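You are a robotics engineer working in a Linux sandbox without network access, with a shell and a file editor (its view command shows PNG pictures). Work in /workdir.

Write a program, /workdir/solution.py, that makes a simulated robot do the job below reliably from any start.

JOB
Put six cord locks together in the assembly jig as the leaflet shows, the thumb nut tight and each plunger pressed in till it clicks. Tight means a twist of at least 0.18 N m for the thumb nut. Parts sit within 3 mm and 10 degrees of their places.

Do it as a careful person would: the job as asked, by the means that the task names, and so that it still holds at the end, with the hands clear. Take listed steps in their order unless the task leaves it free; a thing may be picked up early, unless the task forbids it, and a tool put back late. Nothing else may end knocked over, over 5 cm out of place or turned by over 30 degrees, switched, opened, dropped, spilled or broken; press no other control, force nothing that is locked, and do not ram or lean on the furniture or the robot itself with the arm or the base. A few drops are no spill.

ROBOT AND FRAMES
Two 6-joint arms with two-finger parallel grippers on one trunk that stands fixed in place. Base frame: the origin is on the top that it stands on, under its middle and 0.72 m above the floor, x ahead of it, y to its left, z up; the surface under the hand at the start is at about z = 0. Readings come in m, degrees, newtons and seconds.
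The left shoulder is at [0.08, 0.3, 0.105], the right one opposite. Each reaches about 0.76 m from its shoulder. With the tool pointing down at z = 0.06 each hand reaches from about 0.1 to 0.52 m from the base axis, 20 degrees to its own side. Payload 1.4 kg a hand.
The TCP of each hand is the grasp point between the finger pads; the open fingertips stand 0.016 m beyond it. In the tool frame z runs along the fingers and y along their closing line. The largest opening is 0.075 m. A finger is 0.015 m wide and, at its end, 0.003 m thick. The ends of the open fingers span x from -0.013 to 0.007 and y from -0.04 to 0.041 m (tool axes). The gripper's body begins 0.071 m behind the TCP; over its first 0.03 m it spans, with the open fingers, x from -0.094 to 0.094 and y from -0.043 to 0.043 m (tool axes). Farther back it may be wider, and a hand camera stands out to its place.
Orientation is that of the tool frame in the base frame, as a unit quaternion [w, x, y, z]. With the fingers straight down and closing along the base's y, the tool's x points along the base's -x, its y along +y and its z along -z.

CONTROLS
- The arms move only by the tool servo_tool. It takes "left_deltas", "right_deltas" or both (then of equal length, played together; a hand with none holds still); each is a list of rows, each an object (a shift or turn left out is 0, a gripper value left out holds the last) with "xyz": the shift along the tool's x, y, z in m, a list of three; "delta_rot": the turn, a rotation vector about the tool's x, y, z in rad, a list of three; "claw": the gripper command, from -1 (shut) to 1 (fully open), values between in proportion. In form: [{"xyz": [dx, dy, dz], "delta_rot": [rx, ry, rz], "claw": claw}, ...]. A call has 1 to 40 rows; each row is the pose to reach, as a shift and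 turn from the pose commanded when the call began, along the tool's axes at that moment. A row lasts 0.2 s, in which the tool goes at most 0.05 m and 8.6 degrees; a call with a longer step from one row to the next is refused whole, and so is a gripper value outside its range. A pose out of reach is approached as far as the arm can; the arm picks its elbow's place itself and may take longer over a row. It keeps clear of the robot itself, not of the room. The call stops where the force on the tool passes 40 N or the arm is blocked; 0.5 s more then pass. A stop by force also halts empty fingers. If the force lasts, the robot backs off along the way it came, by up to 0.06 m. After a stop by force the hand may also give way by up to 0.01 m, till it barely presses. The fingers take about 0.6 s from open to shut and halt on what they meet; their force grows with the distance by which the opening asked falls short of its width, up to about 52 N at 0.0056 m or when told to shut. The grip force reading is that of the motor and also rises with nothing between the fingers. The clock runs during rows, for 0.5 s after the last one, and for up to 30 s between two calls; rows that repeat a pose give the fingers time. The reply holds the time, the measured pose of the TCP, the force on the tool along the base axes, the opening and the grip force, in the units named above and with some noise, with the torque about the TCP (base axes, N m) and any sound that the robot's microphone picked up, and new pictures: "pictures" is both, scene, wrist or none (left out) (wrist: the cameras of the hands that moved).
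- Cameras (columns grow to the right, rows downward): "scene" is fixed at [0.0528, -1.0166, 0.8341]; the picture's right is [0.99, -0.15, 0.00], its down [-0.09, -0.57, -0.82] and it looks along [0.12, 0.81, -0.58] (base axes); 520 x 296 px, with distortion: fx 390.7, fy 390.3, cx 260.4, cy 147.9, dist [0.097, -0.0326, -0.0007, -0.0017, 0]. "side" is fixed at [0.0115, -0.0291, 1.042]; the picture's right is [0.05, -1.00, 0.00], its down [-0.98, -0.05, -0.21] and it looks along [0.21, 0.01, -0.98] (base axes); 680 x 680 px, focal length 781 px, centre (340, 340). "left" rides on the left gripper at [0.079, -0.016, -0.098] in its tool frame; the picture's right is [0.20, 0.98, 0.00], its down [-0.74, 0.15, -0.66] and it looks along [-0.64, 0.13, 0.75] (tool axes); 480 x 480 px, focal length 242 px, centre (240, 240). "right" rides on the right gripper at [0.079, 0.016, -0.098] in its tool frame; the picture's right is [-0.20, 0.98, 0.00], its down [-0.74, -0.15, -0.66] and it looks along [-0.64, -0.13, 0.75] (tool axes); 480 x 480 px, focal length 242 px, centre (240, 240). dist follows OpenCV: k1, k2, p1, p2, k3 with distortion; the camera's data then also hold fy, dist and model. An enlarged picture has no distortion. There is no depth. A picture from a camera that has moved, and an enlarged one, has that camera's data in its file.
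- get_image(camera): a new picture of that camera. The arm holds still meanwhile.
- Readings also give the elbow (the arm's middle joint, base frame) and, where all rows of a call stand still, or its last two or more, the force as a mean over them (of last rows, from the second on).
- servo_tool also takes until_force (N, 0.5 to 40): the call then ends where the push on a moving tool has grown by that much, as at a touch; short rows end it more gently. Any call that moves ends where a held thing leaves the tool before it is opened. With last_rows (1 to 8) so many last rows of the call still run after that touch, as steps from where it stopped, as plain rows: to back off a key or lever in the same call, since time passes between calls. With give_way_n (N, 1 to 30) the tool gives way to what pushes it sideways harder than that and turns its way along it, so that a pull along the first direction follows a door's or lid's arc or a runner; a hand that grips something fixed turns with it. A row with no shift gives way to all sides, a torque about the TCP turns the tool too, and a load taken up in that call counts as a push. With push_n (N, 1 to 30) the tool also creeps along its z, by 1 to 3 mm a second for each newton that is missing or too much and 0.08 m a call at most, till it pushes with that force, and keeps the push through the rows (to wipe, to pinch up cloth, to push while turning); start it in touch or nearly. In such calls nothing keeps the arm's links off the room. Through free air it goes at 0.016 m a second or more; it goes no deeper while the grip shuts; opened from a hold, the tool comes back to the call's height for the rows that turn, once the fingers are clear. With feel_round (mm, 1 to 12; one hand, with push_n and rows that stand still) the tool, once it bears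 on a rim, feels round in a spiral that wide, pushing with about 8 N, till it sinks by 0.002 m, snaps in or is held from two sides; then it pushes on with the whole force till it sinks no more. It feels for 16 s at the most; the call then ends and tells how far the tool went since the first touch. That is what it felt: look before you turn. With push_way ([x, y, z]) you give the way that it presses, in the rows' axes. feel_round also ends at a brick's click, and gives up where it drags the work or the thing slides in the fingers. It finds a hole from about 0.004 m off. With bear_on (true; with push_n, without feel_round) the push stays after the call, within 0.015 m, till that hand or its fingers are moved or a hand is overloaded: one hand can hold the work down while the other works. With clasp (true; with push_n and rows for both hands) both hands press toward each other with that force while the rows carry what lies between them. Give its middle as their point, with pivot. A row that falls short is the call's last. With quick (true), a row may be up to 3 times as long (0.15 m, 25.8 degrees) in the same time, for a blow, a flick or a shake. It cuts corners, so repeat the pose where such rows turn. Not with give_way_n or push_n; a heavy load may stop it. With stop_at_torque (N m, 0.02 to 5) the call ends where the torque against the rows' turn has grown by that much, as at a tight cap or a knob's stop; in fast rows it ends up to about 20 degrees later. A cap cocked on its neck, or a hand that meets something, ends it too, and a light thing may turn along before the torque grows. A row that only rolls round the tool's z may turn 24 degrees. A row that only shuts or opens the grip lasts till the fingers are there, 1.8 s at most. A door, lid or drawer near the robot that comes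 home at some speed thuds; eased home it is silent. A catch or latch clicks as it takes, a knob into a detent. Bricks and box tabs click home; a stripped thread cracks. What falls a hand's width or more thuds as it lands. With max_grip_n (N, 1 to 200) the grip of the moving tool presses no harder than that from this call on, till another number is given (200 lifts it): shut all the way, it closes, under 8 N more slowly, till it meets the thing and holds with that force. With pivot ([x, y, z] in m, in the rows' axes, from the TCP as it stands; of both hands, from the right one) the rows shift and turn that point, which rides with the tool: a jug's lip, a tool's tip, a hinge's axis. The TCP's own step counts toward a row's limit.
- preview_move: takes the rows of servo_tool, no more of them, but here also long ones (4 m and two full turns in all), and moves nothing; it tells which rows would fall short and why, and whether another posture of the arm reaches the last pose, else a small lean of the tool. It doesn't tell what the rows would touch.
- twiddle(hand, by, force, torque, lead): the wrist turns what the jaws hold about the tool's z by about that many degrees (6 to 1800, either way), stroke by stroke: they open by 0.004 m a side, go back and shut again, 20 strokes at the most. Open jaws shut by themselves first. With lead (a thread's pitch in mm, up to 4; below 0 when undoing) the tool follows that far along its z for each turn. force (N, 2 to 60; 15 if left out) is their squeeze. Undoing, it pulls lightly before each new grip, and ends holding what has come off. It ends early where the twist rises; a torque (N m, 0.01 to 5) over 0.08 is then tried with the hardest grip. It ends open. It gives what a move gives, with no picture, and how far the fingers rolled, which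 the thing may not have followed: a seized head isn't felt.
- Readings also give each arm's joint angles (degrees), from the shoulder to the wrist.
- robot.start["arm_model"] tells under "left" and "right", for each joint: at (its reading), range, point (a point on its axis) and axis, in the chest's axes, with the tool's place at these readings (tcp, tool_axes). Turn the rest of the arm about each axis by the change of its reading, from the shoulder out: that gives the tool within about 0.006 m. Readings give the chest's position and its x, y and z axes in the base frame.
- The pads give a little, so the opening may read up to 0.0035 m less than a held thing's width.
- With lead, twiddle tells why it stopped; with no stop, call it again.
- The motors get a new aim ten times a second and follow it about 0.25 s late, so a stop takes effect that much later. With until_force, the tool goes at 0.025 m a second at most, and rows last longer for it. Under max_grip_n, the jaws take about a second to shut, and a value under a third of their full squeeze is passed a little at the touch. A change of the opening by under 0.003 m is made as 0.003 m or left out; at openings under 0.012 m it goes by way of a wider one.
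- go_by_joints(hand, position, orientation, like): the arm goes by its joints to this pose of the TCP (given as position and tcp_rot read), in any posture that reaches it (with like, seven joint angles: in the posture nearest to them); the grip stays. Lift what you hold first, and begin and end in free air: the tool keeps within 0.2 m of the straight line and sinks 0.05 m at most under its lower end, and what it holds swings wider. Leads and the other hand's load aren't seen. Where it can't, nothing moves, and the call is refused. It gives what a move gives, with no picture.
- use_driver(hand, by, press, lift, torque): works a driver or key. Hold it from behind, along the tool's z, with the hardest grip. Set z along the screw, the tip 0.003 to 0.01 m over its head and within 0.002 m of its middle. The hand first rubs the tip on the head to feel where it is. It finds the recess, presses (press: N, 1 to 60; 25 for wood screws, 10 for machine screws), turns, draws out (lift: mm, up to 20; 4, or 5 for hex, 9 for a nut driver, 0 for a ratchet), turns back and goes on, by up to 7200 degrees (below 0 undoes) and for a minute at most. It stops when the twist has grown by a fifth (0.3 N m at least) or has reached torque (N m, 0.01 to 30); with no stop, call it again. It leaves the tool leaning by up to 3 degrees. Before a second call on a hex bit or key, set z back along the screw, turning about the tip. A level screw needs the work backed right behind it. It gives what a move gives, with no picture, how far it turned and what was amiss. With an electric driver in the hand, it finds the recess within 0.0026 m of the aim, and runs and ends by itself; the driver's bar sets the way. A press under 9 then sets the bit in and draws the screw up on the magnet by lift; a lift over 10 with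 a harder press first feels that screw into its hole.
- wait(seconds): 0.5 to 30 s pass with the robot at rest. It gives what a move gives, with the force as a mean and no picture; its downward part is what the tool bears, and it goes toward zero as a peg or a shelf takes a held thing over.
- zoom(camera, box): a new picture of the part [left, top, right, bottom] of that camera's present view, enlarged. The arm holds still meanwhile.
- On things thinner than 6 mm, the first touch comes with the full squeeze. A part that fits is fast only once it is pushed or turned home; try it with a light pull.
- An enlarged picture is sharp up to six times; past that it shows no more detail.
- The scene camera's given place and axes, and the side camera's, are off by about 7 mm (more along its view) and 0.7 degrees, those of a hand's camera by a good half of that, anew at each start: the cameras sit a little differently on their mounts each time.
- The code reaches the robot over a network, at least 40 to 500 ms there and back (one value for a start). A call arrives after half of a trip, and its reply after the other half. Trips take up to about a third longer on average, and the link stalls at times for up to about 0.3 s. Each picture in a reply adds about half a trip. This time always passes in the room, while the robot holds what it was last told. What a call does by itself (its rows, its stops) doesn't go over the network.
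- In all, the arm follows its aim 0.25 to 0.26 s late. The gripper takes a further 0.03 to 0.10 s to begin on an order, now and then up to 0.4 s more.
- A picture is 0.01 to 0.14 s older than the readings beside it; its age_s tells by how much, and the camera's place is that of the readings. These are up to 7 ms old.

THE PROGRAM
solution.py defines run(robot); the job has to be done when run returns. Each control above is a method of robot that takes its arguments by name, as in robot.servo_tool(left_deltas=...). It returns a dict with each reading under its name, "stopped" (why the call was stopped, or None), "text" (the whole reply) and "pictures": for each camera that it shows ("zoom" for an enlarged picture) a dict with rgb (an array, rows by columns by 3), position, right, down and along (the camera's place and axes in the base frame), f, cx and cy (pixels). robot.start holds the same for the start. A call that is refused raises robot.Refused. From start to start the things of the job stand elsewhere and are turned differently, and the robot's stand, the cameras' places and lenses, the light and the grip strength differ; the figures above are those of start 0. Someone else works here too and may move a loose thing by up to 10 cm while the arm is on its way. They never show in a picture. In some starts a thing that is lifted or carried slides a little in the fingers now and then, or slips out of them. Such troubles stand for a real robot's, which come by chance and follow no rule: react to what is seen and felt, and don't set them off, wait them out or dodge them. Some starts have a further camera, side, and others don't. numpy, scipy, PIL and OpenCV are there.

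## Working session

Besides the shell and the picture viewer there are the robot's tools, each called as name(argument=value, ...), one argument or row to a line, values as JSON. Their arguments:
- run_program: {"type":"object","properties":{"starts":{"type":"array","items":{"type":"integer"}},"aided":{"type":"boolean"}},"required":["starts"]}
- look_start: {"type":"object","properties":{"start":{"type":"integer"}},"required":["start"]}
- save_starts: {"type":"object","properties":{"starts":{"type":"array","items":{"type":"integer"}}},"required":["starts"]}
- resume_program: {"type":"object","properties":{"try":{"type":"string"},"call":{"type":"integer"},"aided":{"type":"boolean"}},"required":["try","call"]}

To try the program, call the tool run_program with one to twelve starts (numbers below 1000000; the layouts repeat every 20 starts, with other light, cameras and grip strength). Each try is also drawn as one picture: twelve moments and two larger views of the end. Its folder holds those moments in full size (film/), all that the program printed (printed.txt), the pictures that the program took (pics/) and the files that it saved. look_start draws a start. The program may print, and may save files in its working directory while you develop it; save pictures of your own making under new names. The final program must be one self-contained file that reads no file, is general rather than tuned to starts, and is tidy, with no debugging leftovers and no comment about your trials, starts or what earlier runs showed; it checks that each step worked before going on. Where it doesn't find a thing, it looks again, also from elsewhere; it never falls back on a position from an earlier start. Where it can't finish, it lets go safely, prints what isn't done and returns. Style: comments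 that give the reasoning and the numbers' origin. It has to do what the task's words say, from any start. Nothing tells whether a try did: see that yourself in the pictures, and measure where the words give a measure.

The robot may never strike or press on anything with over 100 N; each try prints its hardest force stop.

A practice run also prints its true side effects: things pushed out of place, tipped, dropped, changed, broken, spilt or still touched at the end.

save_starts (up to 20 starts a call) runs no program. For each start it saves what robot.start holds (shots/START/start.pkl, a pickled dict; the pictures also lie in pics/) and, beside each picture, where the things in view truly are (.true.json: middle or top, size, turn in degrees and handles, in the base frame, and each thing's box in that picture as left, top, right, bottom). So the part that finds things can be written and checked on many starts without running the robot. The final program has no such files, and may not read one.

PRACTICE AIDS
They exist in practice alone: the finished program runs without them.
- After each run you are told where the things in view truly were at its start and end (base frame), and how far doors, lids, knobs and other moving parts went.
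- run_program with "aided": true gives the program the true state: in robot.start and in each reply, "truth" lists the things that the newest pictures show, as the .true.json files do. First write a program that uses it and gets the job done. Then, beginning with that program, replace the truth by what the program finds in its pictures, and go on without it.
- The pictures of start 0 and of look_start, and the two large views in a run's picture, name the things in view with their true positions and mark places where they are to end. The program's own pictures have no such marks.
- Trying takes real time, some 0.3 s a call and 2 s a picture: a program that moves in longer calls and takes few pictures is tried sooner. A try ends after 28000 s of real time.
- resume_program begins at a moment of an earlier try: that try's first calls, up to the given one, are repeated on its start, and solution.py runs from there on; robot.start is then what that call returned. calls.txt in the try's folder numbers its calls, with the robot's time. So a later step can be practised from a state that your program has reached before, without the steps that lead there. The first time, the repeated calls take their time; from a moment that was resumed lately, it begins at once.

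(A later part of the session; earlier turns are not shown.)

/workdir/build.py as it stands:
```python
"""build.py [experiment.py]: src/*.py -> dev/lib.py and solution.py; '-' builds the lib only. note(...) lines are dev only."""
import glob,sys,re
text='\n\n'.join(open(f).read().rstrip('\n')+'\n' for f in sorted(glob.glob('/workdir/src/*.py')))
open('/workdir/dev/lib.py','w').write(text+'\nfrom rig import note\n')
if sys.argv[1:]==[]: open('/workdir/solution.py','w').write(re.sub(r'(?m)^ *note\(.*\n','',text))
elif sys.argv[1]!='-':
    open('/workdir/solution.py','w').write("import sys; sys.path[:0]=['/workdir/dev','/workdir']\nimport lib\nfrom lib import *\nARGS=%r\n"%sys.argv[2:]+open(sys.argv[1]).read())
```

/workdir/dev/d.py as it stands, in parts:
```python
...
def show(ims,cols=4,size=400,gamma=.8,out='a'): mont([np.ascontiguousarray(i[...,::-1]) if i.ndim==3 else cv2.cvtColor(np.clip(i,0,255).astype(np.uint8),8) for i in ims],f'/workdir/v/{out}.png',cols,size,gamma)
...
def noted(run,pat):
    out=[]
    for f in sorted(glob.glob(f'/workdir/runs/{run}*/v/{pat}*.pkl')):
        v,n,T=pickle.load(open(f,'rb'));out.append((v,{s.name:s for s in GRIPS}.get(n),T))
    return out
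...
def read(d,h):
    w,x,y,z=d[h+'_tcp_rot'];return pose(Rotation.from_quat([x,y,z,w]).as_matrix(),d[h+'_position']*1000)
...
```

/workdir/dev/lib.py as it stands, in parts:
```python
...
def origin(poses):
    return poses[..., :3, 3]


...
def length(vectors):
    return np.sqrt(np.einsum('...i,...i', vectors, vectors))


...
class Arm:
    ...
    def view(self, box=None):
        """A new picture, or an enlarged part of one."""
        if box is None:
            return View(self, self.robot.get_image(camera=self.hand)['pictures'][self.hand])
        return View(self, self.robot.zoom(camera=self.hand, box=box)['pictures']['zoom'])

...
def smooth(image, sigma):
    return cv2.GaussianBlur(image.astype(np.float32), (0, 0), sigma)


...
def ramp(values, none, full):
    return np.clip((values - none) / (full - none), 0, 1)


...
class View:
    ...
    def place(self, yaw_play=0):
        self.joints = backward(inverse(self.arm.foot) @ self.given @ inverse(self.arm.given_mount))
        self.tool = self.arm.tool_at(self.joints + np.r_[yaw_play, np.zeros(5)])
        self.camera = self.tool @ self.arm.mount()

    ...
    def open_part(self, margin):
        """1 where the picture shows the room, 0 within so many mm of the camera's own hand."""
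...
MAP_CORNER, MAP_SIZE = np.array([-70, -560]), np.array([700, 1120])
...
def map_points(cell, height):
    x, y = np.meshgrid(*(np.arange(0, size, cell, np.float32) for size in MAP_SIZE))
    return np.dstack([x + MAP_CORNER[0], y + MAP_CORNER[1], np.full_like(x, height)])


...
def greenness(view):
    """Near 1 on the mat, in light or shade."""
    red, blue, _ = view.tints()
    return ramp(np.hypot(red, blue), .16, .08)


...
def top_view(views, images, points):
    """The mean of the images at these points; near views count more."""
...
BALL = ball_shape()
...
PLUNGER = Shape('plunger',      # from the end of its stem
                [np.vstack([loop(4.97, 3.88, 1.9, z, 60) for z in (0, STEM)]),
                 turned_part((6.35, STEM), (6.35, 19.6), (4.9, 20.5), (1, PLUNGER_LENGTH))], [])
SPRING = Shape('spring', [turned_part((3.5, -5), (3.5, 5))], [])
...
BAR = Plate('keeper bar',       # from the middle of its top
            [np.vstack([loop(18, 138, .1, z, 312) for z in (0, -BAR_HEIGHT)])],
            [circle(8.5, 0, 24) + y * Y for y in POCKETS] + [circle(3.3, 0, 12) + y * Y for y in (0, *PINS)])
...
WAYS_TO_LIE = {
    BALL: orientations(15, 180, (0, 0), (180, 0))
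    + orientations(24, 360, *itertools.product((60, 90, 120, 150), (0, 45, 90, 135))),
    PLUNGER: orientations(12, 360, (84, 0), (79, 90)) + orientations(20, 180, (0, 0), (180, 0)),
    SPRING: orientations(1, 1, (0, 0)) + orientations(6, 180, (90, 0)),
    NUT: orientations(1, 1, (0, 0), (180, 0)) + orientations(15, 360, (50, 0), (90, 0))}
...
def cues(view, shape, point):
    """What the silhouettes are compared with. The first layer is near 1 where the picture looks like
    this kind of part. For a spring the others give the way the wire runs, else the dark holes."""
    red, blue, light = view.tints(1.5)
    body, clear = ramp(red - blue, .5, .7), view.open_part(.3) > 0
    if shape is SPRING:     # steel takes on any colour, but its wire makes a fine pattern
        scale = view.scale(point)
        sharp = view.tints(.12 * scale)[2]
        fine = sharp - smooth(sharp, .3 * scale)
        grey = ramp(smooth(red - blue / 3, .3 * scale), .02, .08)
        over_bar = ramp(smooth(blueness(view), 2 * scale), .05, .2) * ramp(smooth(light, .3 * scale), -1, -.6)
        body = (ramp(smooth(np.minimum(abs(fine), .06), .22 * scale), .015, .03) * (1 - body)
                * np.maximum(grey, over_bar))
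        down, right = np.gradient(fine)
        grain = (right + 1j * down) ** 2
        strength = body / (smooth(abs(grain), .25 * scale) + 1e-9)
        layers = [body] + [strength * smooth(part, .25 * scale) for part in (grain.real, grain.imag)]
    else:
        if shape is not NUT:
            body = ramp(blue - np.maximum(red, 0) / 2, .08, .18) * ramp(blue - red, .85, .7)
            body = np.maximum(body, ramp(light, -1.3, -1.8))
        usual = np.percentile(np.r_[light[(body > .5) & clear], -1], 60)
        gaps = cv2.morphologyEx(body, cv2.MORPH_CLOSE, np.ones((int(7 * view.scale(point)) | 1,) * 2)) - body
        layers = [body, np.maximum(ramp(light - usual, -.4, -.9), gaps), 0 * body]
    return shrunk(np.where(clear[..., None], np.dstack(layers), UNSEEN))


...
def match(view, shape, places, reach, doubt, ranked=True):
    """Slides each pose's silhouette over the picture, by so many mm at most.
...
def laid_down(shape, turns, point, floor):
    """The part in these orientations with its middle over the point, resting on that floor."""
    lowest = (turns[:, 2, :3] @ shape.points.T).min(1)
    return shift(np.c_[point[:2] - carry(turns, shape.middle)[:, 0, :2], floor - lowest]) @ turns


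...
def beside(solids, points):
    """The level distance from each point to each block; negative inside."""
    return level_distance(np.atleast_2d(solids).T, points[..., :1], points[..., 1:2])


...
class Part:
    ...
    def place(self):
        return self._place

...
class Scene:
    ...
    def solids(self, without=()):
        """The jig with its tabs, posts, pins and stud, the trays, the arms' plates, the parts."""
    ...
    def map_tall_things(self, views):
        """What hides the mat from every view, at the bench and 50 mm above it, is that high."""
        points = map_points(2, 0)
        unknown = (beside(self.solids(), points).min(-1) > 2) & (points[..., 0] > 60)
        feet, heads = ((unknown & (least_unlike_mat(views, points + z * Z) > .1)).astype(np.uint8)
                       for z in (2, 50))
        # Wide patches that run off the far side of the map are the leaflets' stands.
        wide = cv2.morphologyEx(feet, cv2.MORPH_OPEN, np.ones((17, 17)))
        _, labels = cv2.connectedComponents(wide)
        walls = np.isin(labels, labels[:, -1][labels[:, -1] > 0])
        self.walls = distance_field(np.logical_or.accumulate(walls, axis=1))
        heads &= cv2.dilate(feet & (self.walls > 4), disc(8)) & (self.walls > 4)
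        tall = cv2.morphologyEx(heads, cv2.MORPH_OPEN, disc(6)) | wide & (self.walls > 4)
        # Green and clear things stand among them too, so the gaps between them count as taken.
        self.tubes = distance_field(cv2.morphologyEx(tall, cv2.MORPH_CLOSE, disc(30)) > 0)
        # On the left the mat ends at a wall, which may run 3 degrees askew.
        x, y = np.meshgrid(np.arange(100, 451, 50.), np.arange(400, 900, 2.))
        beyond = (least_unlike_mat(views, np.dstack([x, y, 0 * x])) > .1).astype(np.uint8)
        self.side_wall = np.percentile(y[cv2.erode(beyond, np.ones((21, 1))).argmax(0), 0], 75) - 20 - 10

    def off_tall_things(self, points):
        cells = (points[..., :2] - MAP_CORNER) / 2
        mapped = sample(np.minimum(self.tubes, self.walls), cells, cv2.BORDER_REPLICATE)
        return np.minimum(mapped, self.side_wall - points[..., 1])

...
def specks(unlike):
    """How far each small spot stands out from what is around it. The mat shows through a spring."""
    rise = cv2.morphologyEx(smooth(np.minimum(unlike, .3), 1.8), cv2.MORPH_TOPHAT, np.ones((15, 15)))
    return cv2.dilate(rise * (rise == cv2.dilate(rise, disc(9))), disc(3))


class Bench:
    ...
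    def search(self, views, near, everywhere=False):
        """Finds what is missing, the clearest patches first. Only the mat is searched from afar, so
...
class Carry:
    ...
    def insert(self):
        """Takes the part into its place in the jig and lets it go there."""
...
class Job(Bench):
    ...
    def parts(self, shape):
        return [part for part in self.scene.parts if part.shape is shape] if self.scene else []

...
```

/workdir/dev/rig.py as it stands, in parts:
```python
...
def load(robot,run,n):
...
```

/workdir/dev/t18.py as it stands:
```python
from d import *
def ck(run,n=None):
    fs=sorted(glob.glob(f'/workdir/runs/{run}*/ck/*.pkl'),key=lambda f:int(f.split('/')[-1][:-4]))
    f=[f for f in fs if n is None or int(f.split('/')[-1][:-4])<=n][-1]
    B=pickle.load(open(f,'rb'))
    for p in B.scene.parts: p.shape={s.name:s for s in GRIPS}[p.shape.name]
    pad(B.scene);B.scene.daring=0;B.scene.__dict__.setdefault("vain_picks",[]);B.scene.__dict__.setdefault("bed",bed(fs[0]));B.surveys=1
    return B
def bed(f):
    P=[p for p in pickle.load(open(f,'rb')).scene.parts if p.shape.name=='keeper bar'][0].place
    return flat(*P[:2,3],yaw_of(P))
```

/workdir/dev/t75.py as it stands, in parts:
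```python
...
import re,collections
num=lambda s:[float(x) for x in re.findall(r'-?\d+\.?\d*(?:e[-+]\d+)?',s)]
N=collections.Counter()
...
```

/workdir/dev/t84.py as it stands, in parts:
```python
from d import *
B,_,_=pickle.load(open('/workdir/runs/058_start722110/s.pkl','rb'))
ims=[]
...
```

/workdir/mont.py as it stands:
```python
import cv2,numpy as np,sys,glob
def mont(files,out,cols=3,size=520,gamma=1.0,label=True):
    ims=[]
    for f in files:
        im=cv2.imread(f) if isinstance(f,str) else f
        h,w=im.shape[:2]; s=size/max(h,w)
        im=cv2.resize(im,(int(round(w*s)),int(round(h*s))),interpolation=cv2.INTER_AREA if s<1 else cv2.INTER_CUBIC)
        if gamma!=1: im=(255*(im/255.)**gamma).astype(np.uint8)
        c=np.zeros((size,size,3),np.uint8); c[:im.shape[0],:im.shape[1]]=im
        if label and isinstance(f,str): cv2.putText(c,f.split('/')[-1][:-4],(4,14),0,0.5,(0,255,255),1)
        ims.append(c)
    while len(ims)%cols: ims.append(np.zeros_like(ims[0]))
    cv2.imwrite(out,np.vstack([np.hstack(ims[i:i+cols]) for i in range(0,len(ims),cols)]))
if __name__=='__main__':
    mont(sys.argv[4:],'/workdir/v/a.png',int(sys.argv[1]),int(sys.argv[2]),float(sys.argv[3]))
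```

View /workdir/v/a.png

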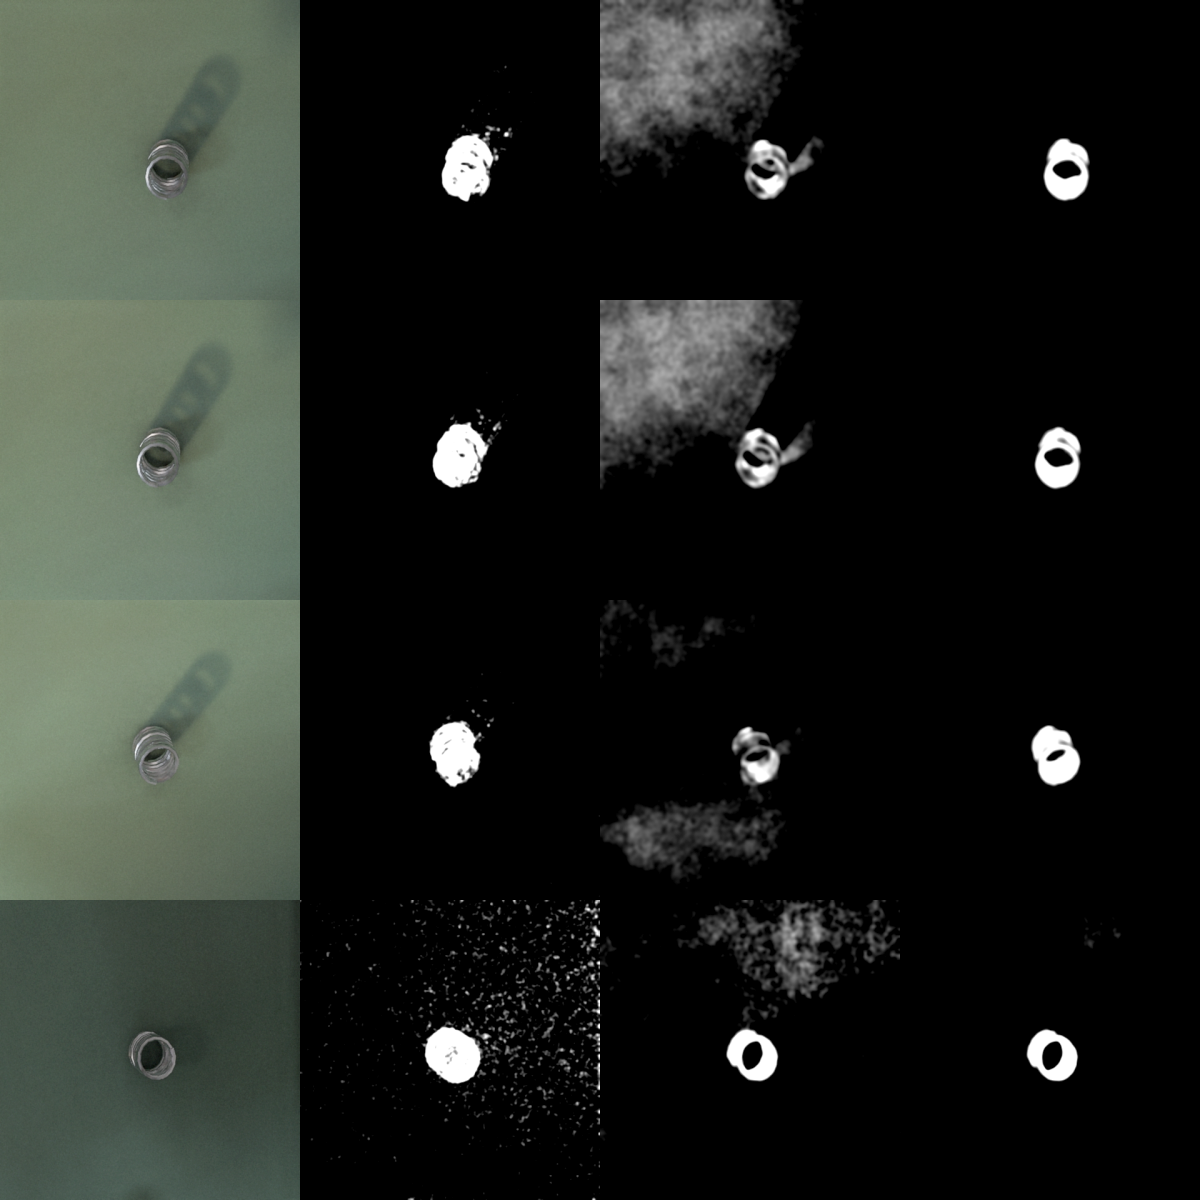

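```bash
cd /workdir/dev && cat > t85.py <<'E'
from d import *
import re,random,inspect as I,multiprocessing as mp
src=I.getsource(lib.cues)
old='grey = ramp(smooth(red - blue / 3, .3 * scale), .02, .08)'
assert old in src
VAR={'old':old,
 'A':'grey = ramp(smooth(np.minimum(red + blue / 3, red - .7 * blue + .16), .3 * scale), .04, .12)',
 'B':'grey = ramp(smooth(red - abs(blue - .15) / 3, .3 * scale), 0, .07)',
 'C':'grey = ramp(smooth(red + blue / 3, .3 * scale), .04, .12)',
 'D':'grey = ramp(smooth(red - np.maximum(blue - .15, 0) * .7, .3 * scale), .02, .08)'}
F={}
for k,s in VAR.items():
    g=dict(lib.__dict__);exec(src.replace(old,s),g);F[k]=g['cues']
jobs=[];random.seed(1)
for f in sorted(glob.glob('/workdir/runs/05[78]*/log.txt')):
    d=f[:-7]
    for l in open(f):
        w=l.split()
        if len(w)>2 and w[0].isdigit() and w[1] in('inspect','track','hold'):
            p=f'{d}v/{int(w[0]):04d}_{w[1]}.pkl'
            if w[1]=='inspect':
                nums=[float(x) for x in re.findall(r'-?\d+\.?\d*(?:e[-+]\d+)?',l)]
                kind='None' if l.strip().endswith('None') else l.split("'")[1]
                if kind!='None' or random.random()<.15: jobs.append((p,kind,np.array(nums[1:4]),nums[4]))
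            elif random.random()<.5 or w[1]=='hold': jobs.append((p,w[1],None,0))
def work(j):
    p,kind,pt,floor=j
    try: v,n,T=pickle.load(open(p,'rb'))
    except Exception: return
    out=[]
    if pt is None and n!='spring': return
    for k in VAR:
        lib.cues=F[k]
        if pt is None: s,P=match(v,SPRING,[T],4,3)[0]
        else: s,P=match(v,SPRING,laid_down(SPRING,np.array(WAYS_TO_LIE[SPRING]),pt,floor),12,30)[0]
        out.append((s,length(origin(P)-origin(T)) if n=='spring' else 0))
    return p[14:],kind,np.array(out)
cv2.setNumThreads(1)
R=[r for r in mp.Pool(2).map(work,jobs,20) if r]
pickle.dump(R,open('t85.pkl','wb'))
print(list(VAR))
for kind in sorted({r[1] for r in R}):
    S=np.array([r[2] for r in R if r[1]==kind])
    q=[0,2,10,50] if kind in('spring','track','hold') else [90,99,100]
    print(kind,len(S),*np.percentile(S[...,0],q,axis=0),'shift',*np.percentile(S[...,1],[90,99],axis=0))
E
time python3 t85.py
```

```text
Still running in the background as job /tmp/bash_jobs.1000/2f1e7d555788 (pid 14201).
```

```bash
top -bn1 | head -12; cat /tmp/bash_jobs.1000/2f1e7d555788/std*
```

```text
top - 13:02:14 up 16:42,  0 users,  load average: 4.07, 3.90, 2.66
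Tasks: 84 total, 3 running, 81 sleep, 0 d-sleep, 0 stopped, 0 zombie
%Cpu(s): 97.6 us,  2.4 sy,  0.0 ni,  0.0 id,  0.0 wa,  0.0 hi,  0.0 si,  0.0 st 
MiB Mem :   3984.7 total,   2288.1 free,    480.1 used,   1512.5 buff/cache     
MiB Swap:      0.0 total,      0.0 free,      0.0 used.   3504.7 avail Mem 

  PID USER      PR  NI    VIRT    RES    SHR S  %CPU  %MEM     TIME+ COMMAND
14208 agent     20   0  493508  80724  20156 R 114.8   2.0  14:36.87 python3.13
14207 agent     20   0  493444  80720  20220 R  76.5   2.0  14:39.23 python3.13
 2299 root      20   0   20544  14908   5556 S   4.8   0.4   7:22.77 python3.13
    1 root      10 -10   66848  14584   9960 S   0.0   0.4  10:09.97 process_a+
    2 root      20   0       0      0      0 S   0.0   0.0   0:00.02 kthreadd
```

```bash
kill -- -$(cat /tmp/bash_jobs.1000/2f1e7d555788/pid); cd /workdir/dev; export OMP_NUM_THREADS=1 OPENBLAS_NUM_THREADS=1; sed -i "s/^cv2.setNumThreads(1)/cv2.setNumThreads(1);import collections;print(collections.Counter(j[1] for j in jobs),flush=True);jobs=[j for j in jobs if j[1] in('spring','track','hold') or random.random()<.4]/" t85.py; time timeout 560 python3 t85.py
```

```text
Counter({'track': 1292, 'hold': 892, 'plunger': 612, 'None': 600, 'spring': 238, 'ball': 200, 'thumb nut': 77})
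['old', 'A', 'B', 'C', 'D']
None 256 [0.29 0.29 0.29 0.31 0.29] [0.39 0.4  0.4  0.42 0.39] [0.43 0.43 0.43 0.45 0.43] shift [0. 0. 0. 0. 0.] [0. 0. 0. 0. 0.]
ball 90 [0.14 0.18 0.18 0.31 0.18] [0.32 0.33 0.33 0.37 0.33] [0.39 0.4  0.39 0.4  0.4 ] shift [0. 0. 0. 0. 0.] [0. 0. 0. 0. 0.]
hold 155 [0.25 0.16 0.14 0.16 0.28] [0.31 0.32 0.29 0.32 0.37] [0.5  0.5  0.49 0.5  0.53] [0.65 0.64 0.64 0.64 0.67] shift [0.28 0.29 0.3  0.29 0.32] [0.41 0.69 0.69 0.69 0.42]
plunger 247 [0.22 0.22 0.22 0.3  0.22] [0.39 0.39 0.39 0.4  0.39] [0.47 0.47 0.47 0.47 0.47] shift [0. 0. 0. 0. 0.] [0. 0. 0. 0. 0.]
spring 238 [0.63 0.65 0.65 0.65 0.65] [0.69 0.69 0.69 0.69 0.69] [0.74 0.74 0.74 0.74 0.76] [0.86 0.86 0.86 0.86 0.87] shift [0.   0.31 0.31 0.31 0.3 ] [0.01 0.45 0.45 0.45 0.45]
thumb nut 20 [0.24 0.15 0.15 0.21 0.22] [0.34 0.2  0.2  0.31 0.31] [0.36 0.2  0.2  0.31 0.33] shift [0. 0. 0. 0. 0.] [0. 0. 0. 0. 0.]
track 291 [0.1  0.08 0.08 0.08 0.08] [0.52 0.53 0.52 0.53 0.53] [0.76 0.74 0.73 0.74 0.77] [0.88 0.89 0.89 0.89 0.89] shift [0.   0.34 0.34 0.34 0.32] [0.38 0.5  0.51 0.51 0.5 ]
real	4m50.379s
user	8m59.116s
sys	0m29.445s
```

```bash
cd /workdir/dev && cat > t86.py <<'E'
from d import *
import inspect as I
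src=I.getsource(lib.cues)
old='grey = ramp(smooth(red - blue / 3, .3 * scale), .02, .08)'
VAR={'old':old,
 'D':'grey = ramp(smooth(red - np.maximum(blue - .15, 0) * .7, .3 * scale), .02, .08)',
 'E':'grey = ramp(smooth(red - np.maximum(blue - .2, 0), .3 * scale), .02, .07)',
 'F':'grey = ramp(smooth(red, .3 * scale), .02, .07)',
 'G':'grey = ramp(smooth(red + np.maximum(blue, 0) / 4, .3 * scale), .03, .09)',
 }
for k,s in VAR.items():
    g=dict(lib.__dict__);exec(src.replace(old,s),g);lib.cues=g['cues'];o=[]
    for n,p in ((105,[102,-101,0]),(1197,[102,-101,0]),(2069,[102,-101,0]),(1015,[513,-81,0])):
        v,_,_=noted('058_start722110','%04d'%n)[0];p=np.array(p,float)
        o.append(match(v,SPRING,laid_down(SPRING,np.array(WAYS_TO_LIE[SPRING]),p,0),12,30)[0][0])
    print(k,np.array(o))
R=pickle.load(open('t85.pkl','rb'))
for kind in ('spring','track','hold'):
    for r in sorted([r for r in R if r[1]==kind],key=lambda r:r[2][4,0])[:7]: print(r[0],r[2][:,0])
E
OMP_NUM_THREADS=1 python3 t86.py
```

```text
old [0.52 0.52 0.4  0.84]
D [0.77 0.78 0.73 0.85]
E [0.82 0.83 0.8  0.85]
F [0.82 0.83 0.81 0.85]
G [0.83 0.83 0.82 0.85]
057_start5074/v/1039_inspect.pkl [0.65 0.65 0.65 0.65 0.65]
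057_start5074/v/1042_inspect.pkl [0.65 0.65 0.65 0.65 0.65]
057_start5074/v/1056_inspect.pkl [0.67 0.67 0.67 0.67 0.67]
057_start5074/v/0578_inspect.pkl [0.69 0.69 0.69 0.69 0.69]
057_start5074/v/1019_inspect.pkl [0.69 0.69 0.69 0.69 0.69]
057_start5074/v/1021_inspect.pkl [0.69 0.69 0.69 0.69 0.69]
057_start5074/v/0999_inspect.pkl [0.7 0.7 0.7 0.7 0.7]
057_start5074/v/1032_track.pkl [0.1  0.08 0.08 0.08 0.08]
058_start633302/v/0744_track.pkl [0.3  0.28 0.28 0.28 0.3 ]
057_start5042/v/2554_track.pkl [0.36 0.36 0.35 0.36 0.36]
057_start5097/v/0571_track.pkl [0.37 0.37 0.36 0.37 0.37]
057_start5074/v/0680_track.pkl [0.4  0.39 0.39 0.39 0.4 ]
058_start633302/v/0741_track.pkl [0.41 0.41 0.41 0.41 0.42]
057_start5074/v/0671_track.pkl [0.55 0.55 0.55 0.55 0.56]
057_start5093/v/0735_hold.pkl [0.25 0.16 0.14 0.16 0.28]
057_start5045/v/1564_hold.pkl [0.27 0.23 0.21 0.24 0.32]
057_start5074/v/0714_hold.pkl [0.26 0.26 0.25 0.27 0.32]
057_start5112/v/1110_hold.pkl [0.31 0.35 0.34 0.35 0.37]
057_start5063/v/0776_hold.pkl [0.37 0.32 0.3  0.32 0.39]
057_start5112/v/1039_hold.pkl [0.39 0.32 0.29 0.32 0.43]
057_start5063/v/0797_hold.pkl [0.44 0.4  0.4  0.4  0.44]
```

```bash
cd /workdir && python3 - <<'E'
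import sys; sys.path.insert(0,'dev'); from ed import sub,cut
sub('h_','grey = ramp(smooth(red - blue / 3, .3 * scale), .02, .08)','grey = ramp(smooth(red + np.maximum(blue, 0) / 4, .3 * scale), .03, .09)')
E
python3 build.py; python3 build.py -; cd dev; cat > t87.py <<'E'
from t18 import *
import inspect as I,multiprocessing as mp
lib.note=lambda *a,**k:None
src=I.getsource(lib.least_unlike_mat);old='np.hypot(red, blue)'
F={}
for k,s in dict(old=old,new='.7 * np.hypot(red + blue, (red - blue) / 2.5)').items():
    g=dict(lib.__dict__);exec(src.replace(old,s),g);F[k]=g['least_unlike_mat']
def work(f):
  try:
    run=f.split('/')[-2]
    n=min(int(x.split('/')[-1][:-4]) for x in glob.glob(f[:-5]+'ck/*.pkl'))
    B=ck(run,n);_,views,_=pickle.load(open(f,'rb'));S=B.scene
    for v in views:
        v.arm=[a for a in B.arms if a.hand==v.arm.hand][0];v.place()
    P=map_points(1,4);x,y=P[...,0],P[...,1];out=[];T=[];parts=S.parts
    for k in F:
        lib.least_unlike_mat=F[k];u=F[k](views,P);u[u>.95]=0
        S.parts=parts[:1];S.map_tall_things(views);S.parts=parts
        T.append((S.tubes<0,S.walls<0,S.side_wall))
        sp=specks(u);aside=S.off_tall_things(P)
        likely=(x>10)&(x<540)&((x>118)|(abs(abs(y)-300)>125))&(aside>20)&(length(P)>70)
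        m=likely&((u>.05)|(sp>.018));free=np.zeros_like(m);free[m]=beside(S.solids(),P[m]).min(1)>6
        at=lambda A,p:A[int(p.middle[1]-MAP_CORNER[1])-5:int(p.middle[1]-MAP_CORNER[1])+6,int(p.middle[0]-MAP_CORNER[0])-5:int(p.middle[0]-MAP_CORNER[0])+6].max()
        out.append('spr %.3f %.3f oth %.2f | false %4d %4d sp %3d %3d'%(min(at(u,p) for p in B.parts(SPRING)),min(at(sp,p) for p in B.parts(SPRING)),min(at(u,p) for p in parts if p.shape not in(SPRING,BAR)),(free&(u>.07)).sum(),(free&(u>.1)).sum(),(free&(sp>.018)).sum()/29,(free&(sp>.035)).sum()/29))
    return '%s\t%s || %s || tub %d -%d +%d wall -%d +%d side %.0f'%(run[9:],*out,T[0][0].sum(),(T[0][0]&~T[1][0]).sum(),(~T[0][0]&T[1][0]).sum(),(T[0][1]&~T[1][1]).sum(),(~T[0][1]&T[1][1]).sum(),T[1][2]-T[0][2])
  except Exception as e: return f+repr(e)
cv2.setNumThreads(1)
for r in mp.Pool(2).imap(work,sorted(glob.glob('/workdir/runs/05[378]*/s.pkl'))): print(r,flush=True)
E
export OMP_NUM_THREADS=1 OPENBLAS_NUM_THREADS=1; time timeout 560 python3 t87.py
```

```text
103420	spr 0.193 0.016 oth 0.03 | false 1512  586 sp  13   4 || spr 0.175 0.019 oth 0.02 | false  579  512 sp   2   2 || tub 15835 -56 +0 wall -177 +0 side 0
114004	spr 0.167 0.091 oth 0.01 | false  746  431 sp  13   7 || spr 0.156 0.092 oth 0.01 | false  484  408 sp  10   7 || tub 25629 -195 +0 wall -95 +0 side 0
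214521	spr 0.020 0.004 oth 0.34 | false  605  111 sp   8   2 || spr 0.013 0.000 oth 0.27 | false  189  104 sp   2   2 || tub 20738 -124 +0 wall -65 +0 side 2
225005	spr 0.178 0.107 oth 0.38 | false  108   38 sp   4   1 || spr 0.172 0.104 oth 0.27 | false   40   32 sp   2   1 || tub 19273 -301 +632 wall -426 +0 side 2
325622	spr 0.187 0.110 oth 0.41 | false   96   50 sp   8   4 || spr 0.179 0.107 oth 0.31 | false   56   42 sp   5   4 || tub 24138 -56 +0 wall -72 +0 side 0
336008	spr 0.143 0.077 oth 0.37 | false  524  102 sp  11   7 || spr 0.134 0.085 oth 0.27 | false  105   95 sp   8   7 || tub 17187 -408 +87 wall -406 +0 side 0
447009	spr 0.165 0.082 oth 0.26 | false  396  101 sp  13   2 || spr 0.157 0.080 oth 0.26 | false  195  118 sp  10   4 || tub 24829 -963 +0 wall -46 +0 side 0
558016	spr 0.164 0.000 oth 0.39 | false  109   34 sp   9   3 || spr 0.160 0.000 oth 0.25 | false   40   29 sp   6   3 || tub 18595 -217 +126 wall -129 +0 side 2
669017	spr 0.201 0.127 oth 0.36 | false  293   21 sp  20   1 || spr 0.192 0.124 oth 0.29 | false   34   20 sp  11   1 || tub 23610 -639 +0 wall -104 +0 side 0
770018	spr 0.192 0.007 oth 0.39 | false  301   90 sp   7   5 || spr 0.183 0.008 oth 0.31 | false   94   90 sp   9   6 || tub 20030 -70 +0 wall -161 +0 side 0
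881019	spr 0.172 0.106 oth 0.37 | false   82   52 sp   5   3 || spr 0.168 0.103 oth 0.32 | false   59   42 sp   3   3 || tub 11483 -173 +15 wall -160 +0 side 0
992014	spr 0.176 0.022 oth 0.40 | false 1141  333 sp   7   0 || spr 0.165 0.030 oth 0.31 | false   47   28 sp   3   1 || tub 22148 -234 +367 wall -217 +0 side 0
5042	spr 0.128 0.076 oth 0.02 | false 1847  419 sp  24   7 || spr 0.124 0.074 oth 0.01 | false  675  381 sp  10   7 || tub 19977 -326 +0 wall -91 +0 side 0
5045	spr 0.022 0.008 oth 0.38 | false 8577 2253 sp  18   6 || spr 0.013 0.008 oth 0.29 | false   97   62 sp   4   2 || tub 20218 -347 +48 wall -129 +0 side 0
5048	spr 0.142 0.078 oth 0.33 | false  168  131 sp   8   7 || spr 0.138 0.081 oth 0.26 | false  147  118 sp   7   7 || tub 17184 -446 +0 wall -169 +0 side 0
5063	spr 0.187 0.076 oth 0.38 | false   80   34 sp   5   2 || spr 0.183 0.071 oth 0.30 | false   47   28 sp   4   2 || tub 19794 -362 +224 wall -197 +0 side 0
5069	spr 0.145 0.070 oth 0.26 | false  151   50 sp   8   1 || spr 0.139 0.069 oth 0.25 | false   64   45 sp   4   1 || tub 24761 -80 +0 wall -65 +0 side 0
5074	spr 0.166 0.000 oth 0.36 | false   49   26 sp   2   1 || spr 0.161 0.000 oth 0.29 | false   30   21 sp   1   1 || tub 24263 -82 +95 wall -54 +0 side 2
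5090	spr 0.177 0.066 oth 0.40 | false 1185  104 sp  15   7 || spr 0.170 0.063 oth 0.31 | false  427  213 sp  17   9 || tub 19460 -594 +0 wall -136 +0 side 0
5093	spr 0.138 0.072 oth 0.32 | false  152   52 sp   9   1 || spr 0.132 0.068 oth 0.29 | false   96   49 sp   7   1 || tub 22710 -756 +0 wall -98 +0 side 2
5097	spr 0.178 0.121 oth 0.34 | false   45   22 sp   5   1 || spr 0.175 0.113 oth 0.28 | false   24   21 sp   1   1 || tub 24128 -374 +0 wall -122 +0 side 0
5111	spr 0.134 0.009 oth 0.03 | false 2855  418 sp   7   3 || spr 0.126 0.015 oth 0.03 | false  452  387 sp   1   1 || tub 20665 -489 +0 wall -46 +0 side 0
5112	spr 0.177 0.094 oth 0.02 | false  728  364 sp   5   3 || spr 0.168 0.091 oth 0.01 | false  374  288 sp   3   3 || tub 15952 -134 +0 wall -232 +0 side 0
5119	spr 0.188 0.115 oth 0.38 | false   63   18 sp   3   1 || spr 0.182 0.111 oth 0.30 | false   24   18 sp   3   1 || tub 11138 -35 +0 wall -210 +0 side 0
610100	spr 0.197 0.008 oth 0.40 | false  197   38 sp   1   0 || spr 0.178 0.024 oth 0.31 | false   96   25 sp   3   1 || tub 15858 -89 +12 wall -167 +0 side 0
622201	spr 0.202 0.115 oth 0.29 | false 2131  254 sp   8   0 || spr 0.194 0.110 oth 0.25 | false   72   34 sp   2   0 || tub 20351 -218 +0 wall -224 +0 side 0
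633302	spr 0.204 0.119 oth 0.02 | false  428  365 sp   7   5 || spr 0.201 0.117 oth 0.02 | false  402  354 sp   9   5 || tub 23285 -171 +0 wall -71 +0 side 0
644403	spr 0.118 0.065 oth 0.37 | false  348   95 sp  12   7 || spr 0.111 0.055 oth 0.29 | false  104   93 sp   9   7 || tub 18973 -273 +256 wall -273 +0 side 0
655504	spr 0.172 0.093 oth 0.38 | false 9583 2424 sp  13   2 || spr 0.164 0.095 oth 0.28 | false  114   72 sp   6   4 || tub 25903 -425 +0 wall -48 +0 side 0
666605	spr 0.175 0.091 oth 0.37 | false   59   27 sp   4   1 || spr 0.164 0.088 oth 0.29 | false   38   27 sp   2   1 || tub 19913 -247 +783 wall -512 +0 side 2
677706	spr 0.180 0.124 oth 0.34 | false  152   73 sp   8   3 || spr 0.177 0.123 oth 0.29 | false  275  214 sp   6   4 || tub 23799 -992 +0 wall -100 +0 side 0
688807	spr 0.179 0.105 oth 0.34 | false  135   51 sp   7   1 || spr 0.175 0.105 oth 0.28 | false   58   32 sp   6   0 || tub 18028 -399 +130 wall -168 +0 side 0
699908	spr 0.171 0.087 oth 0.33 | false  256  124 sp   9   5 || spr 0.165 0.085 oth 0.29 | false  129  100 sp   6   5 || tub 17086 -304 +0 wall -81 +0 side 0
711009	spr 0.170 0.094 oth 0.28 | false  100   60 sp   7   3 || spr 0.159 0.085 oth 0.27 | false   89   51 sp   4   3 || tub 24159 -93 +0 wall -14 +0 side 0
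722110	spr 0.155 0.063 oth 0.39 | false 9648 2870 sp  21   6 || spr 0.150 0.064 oth 0.29 | false  152  121 sp   7   5 || tub 23293 -92 +0 wall -44 +0 side 2
733211	spr 0.203 0.000 oth 0.28 | false  683   44 sp   9   2 || spr 0.192 0.015 oth 0.26 | false   63   40 sp   3   1 || tub 23014 -643 +38 wall -130 +0 side 0
real	1m37.710s
user	2m58.926s
sys	0m8.965s
```

```bash
cd /workdir/dev; cat > t88.py <<'E'
exec(open('t87.py').read().split('def work')[0])
def work(run):
    f=f'/workdir/runs/{run}/s.pkl'
    n=min(int(x.split('/')[-1][:-4]) for x in glob.glob(f[:-5]+'ck/*.pkl'))
    B=ck(run,n);_,views,_=pickle.load(open(f,'rb'));S=B.scene
    for v in views:
        v.arm=[a for a in B.arms if a.hand==v.arm.hand][0];v.place()
    P=map_points(1,0);S.parts=S.parts[:1]
    im=np.dstack([top_view(views,[v.rgb[...,k] for v in views],P) for k in range(3)]).clip(0,255).astype(np.uint8)
    for k,c in zip(F,((255,0,0),(0,0,255))):
        lib.least_unlike_mat=F[k];S.map_tall_things(views)
        m=cv2.resize((S.tubes<0).astype(np.uint8),None,fx=2,fy=2,interpolation=0)
        cv2.drawContours(im,cv2.findContours(m,1,1)[0],-1,c,1)
    return im[:460,200:660]
cv2.setNumThreads(1)
show(mp.Pool(2).map(work,sys.argv[1:]),3,460)
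E
export OMP_NUM_THREADS=1 OPENBLAS_NUM_THREADS=1; python3 t88.py 058_start677706 053_start447009 057_start5093 053_start669017 058_start733211 057_start5090
```

```text
(no output)
```

View /workdir/v/a.png

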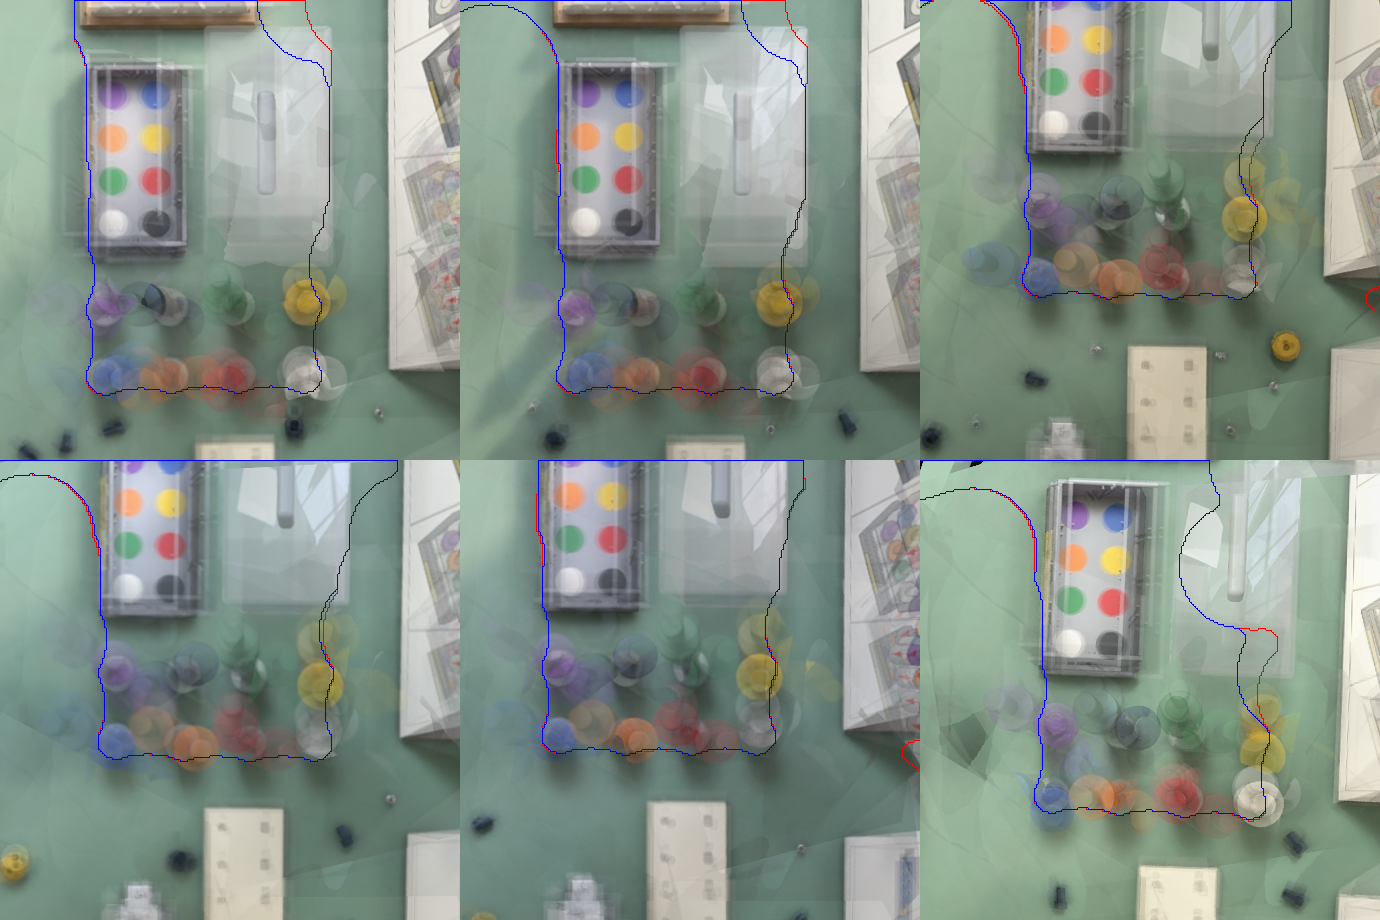

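```bash
cd /workdir && python3 - <<'E'
import sys; sys.path.insert(0,'dev'); from ed import sub,cut
sub('i_','''        likeness = np.maximum(1 - np.hypot(red, blue) - darkness, .1) * view.open_part(3)
''','''        tint = np.hypot(.7 * (red + blue), .28 * (red - blue))      # a warm lamp trades blue for red
        likeness = np.maximum(1 - tint - darkness, .1) * view.open_part(3)
''')
E
python3 build.py; python3 build.py -; cd dev; cat > t89.py <<'E'
from d import *
import re,random,inspect as I,multiprocessing as mp
src=I.getsource(lib.cues)
old='blue - np.maximum(red, 0) / 2'
assert old in src
VAR={'old':old,'A':'blue - abs(red) / 2','B':'blue - np.maximum(red / 2, -red)'}
F={}
for k,s in VAR.items():
    g=dict(lib.__dict__);exec(src.replace(old,s),g);F[k]=g['cues']
jobs=sorted(glob.glob('/workdir/runs/05[78]*/v/*.pkl'));jobs=[j for j in jobs if re.search('inspect|track|hold|measure',j)]
def work(p):
    v,n,T=pickle.load(open(p,'rb'));out=[]
    if n not in('ball','plunger') or hash(p)%2: return
    S=BALL if n=='ball' else PLUNGER
    for k in VAR:
        lib.cues=F[k];s,P=match(v,S,[T],4,3)[0];out.append((s,length(origin(P)-origin(T))))
    return p[14:],n+p.split('_')[-1][:-4],np.array(out)
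cv2.setNumThreads(1)
R=[r for r in mp.Pool(2).map(work,jobs,20) if r]
for kind in sorted({r[1] for r in R}):
    S=np.array([r[2] for r in R if r[1]==kind])
    print(kind,len(S),*np.percentile(S[...,0],[0,2,10,50],axis=0),'shift',*np.percentile(S[...,1],[90,99],axis=0))
R.sort(key=lambda r:r[2][2,0]-r[2][0,0])
for r in R[:5]+R[-5:]: print(r[0],r[1],r[2][:,0])
E
export OMP_NUM_THREADS=1 OPENBLAS_NUM_THREADS=1; time timeout 560 python3 t89.py
```

```text
ballhold 169 [0.33 0.21 0.15] [0.43 0.38 0.23] [0.47 0.44 0.36] [0.59 0.56 0.52] shift [1.02 1.05 1.13] [1.44 1.73 2.19]
ballinspect 120 [0.7  0.68 0.58] [0.73 0.71 0.61] [0.8  0.75 0.68] [0.84 0.8  0.76] shift [0.3  0.31 0.3 ] [0.61 0.61 0.65]
ballmeasure 161 [0. 0. 0.] [0. 0. 0.] [0.7  0.69 0.61] [0.76 0.76 0.74] shift [1.19 1.19 1.19] [5.32 5.32 5.32]
balltrack 315 [0.34 0.29 0.26] [0.59 0.5  0.41] [0.72 0.62 0.54] [0.83 0.77 0.7 ] shift [0.37 0.4  0.41] [1.74 1.86 1.88]
plungerhold 157 [0.44 0.43 0.35] [0.58 0.44 0.38] [0.62 0.47 0.42] [0.69 0.66 0.58] shift [0.79 1.12 1.24] [1.49 2.09 2.35]
plungerinspect 300 [0.56 0.56 0.02] [0.58 0.58 0.57] [0.61 0.61 0.61] [0.83 0.81 0.78] shift [0.77 0.9  0.98] [2.5  2.5  2.86]
plungertrack 552 [0. 0. 0.] [0.52 0.44 0.41] [0.68 0.58 0.53] [0.81 0.73 0.65] shift [0.98 1.01 1.08] [2.77 3.07 3.98]
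057_start5119/v/1768_inspect.pkl plungerinspect [0.67 0.65 0.02]
058_start622201/v/0735_track.pkl plungertrack [0.83 0.62 0.42]
058_start655504/v/1120_track.pkl plungertrack [0.83 0.57 0.43]
058_start610100/v/0290_hold.pkl ballhold [0.61 0.49 0.21]
057_start5093/v/1217_track.pkl plungertrack [0.79 0.6  0.41]
057_start5097/v/2102_inspect.pkl plungerinspect [0.65 0.65 0.65]
057_start5045/v/1127_inspect.pkl plungerinspect [0.6 0.6 0.6]
057_start5045/v/1026_inspect.pkl plungerinspect [0.59 0.59 0.6 ]
057_start5112/v/1288_track.pkl plungertrack [0.84 0.85 0.86]
057_start5045/v/1028_inspect.pkl plungerinspect [0.6  0.6  0.61]
real	1m7.201s
user	1m40.673s
sys	0m24.479s
```

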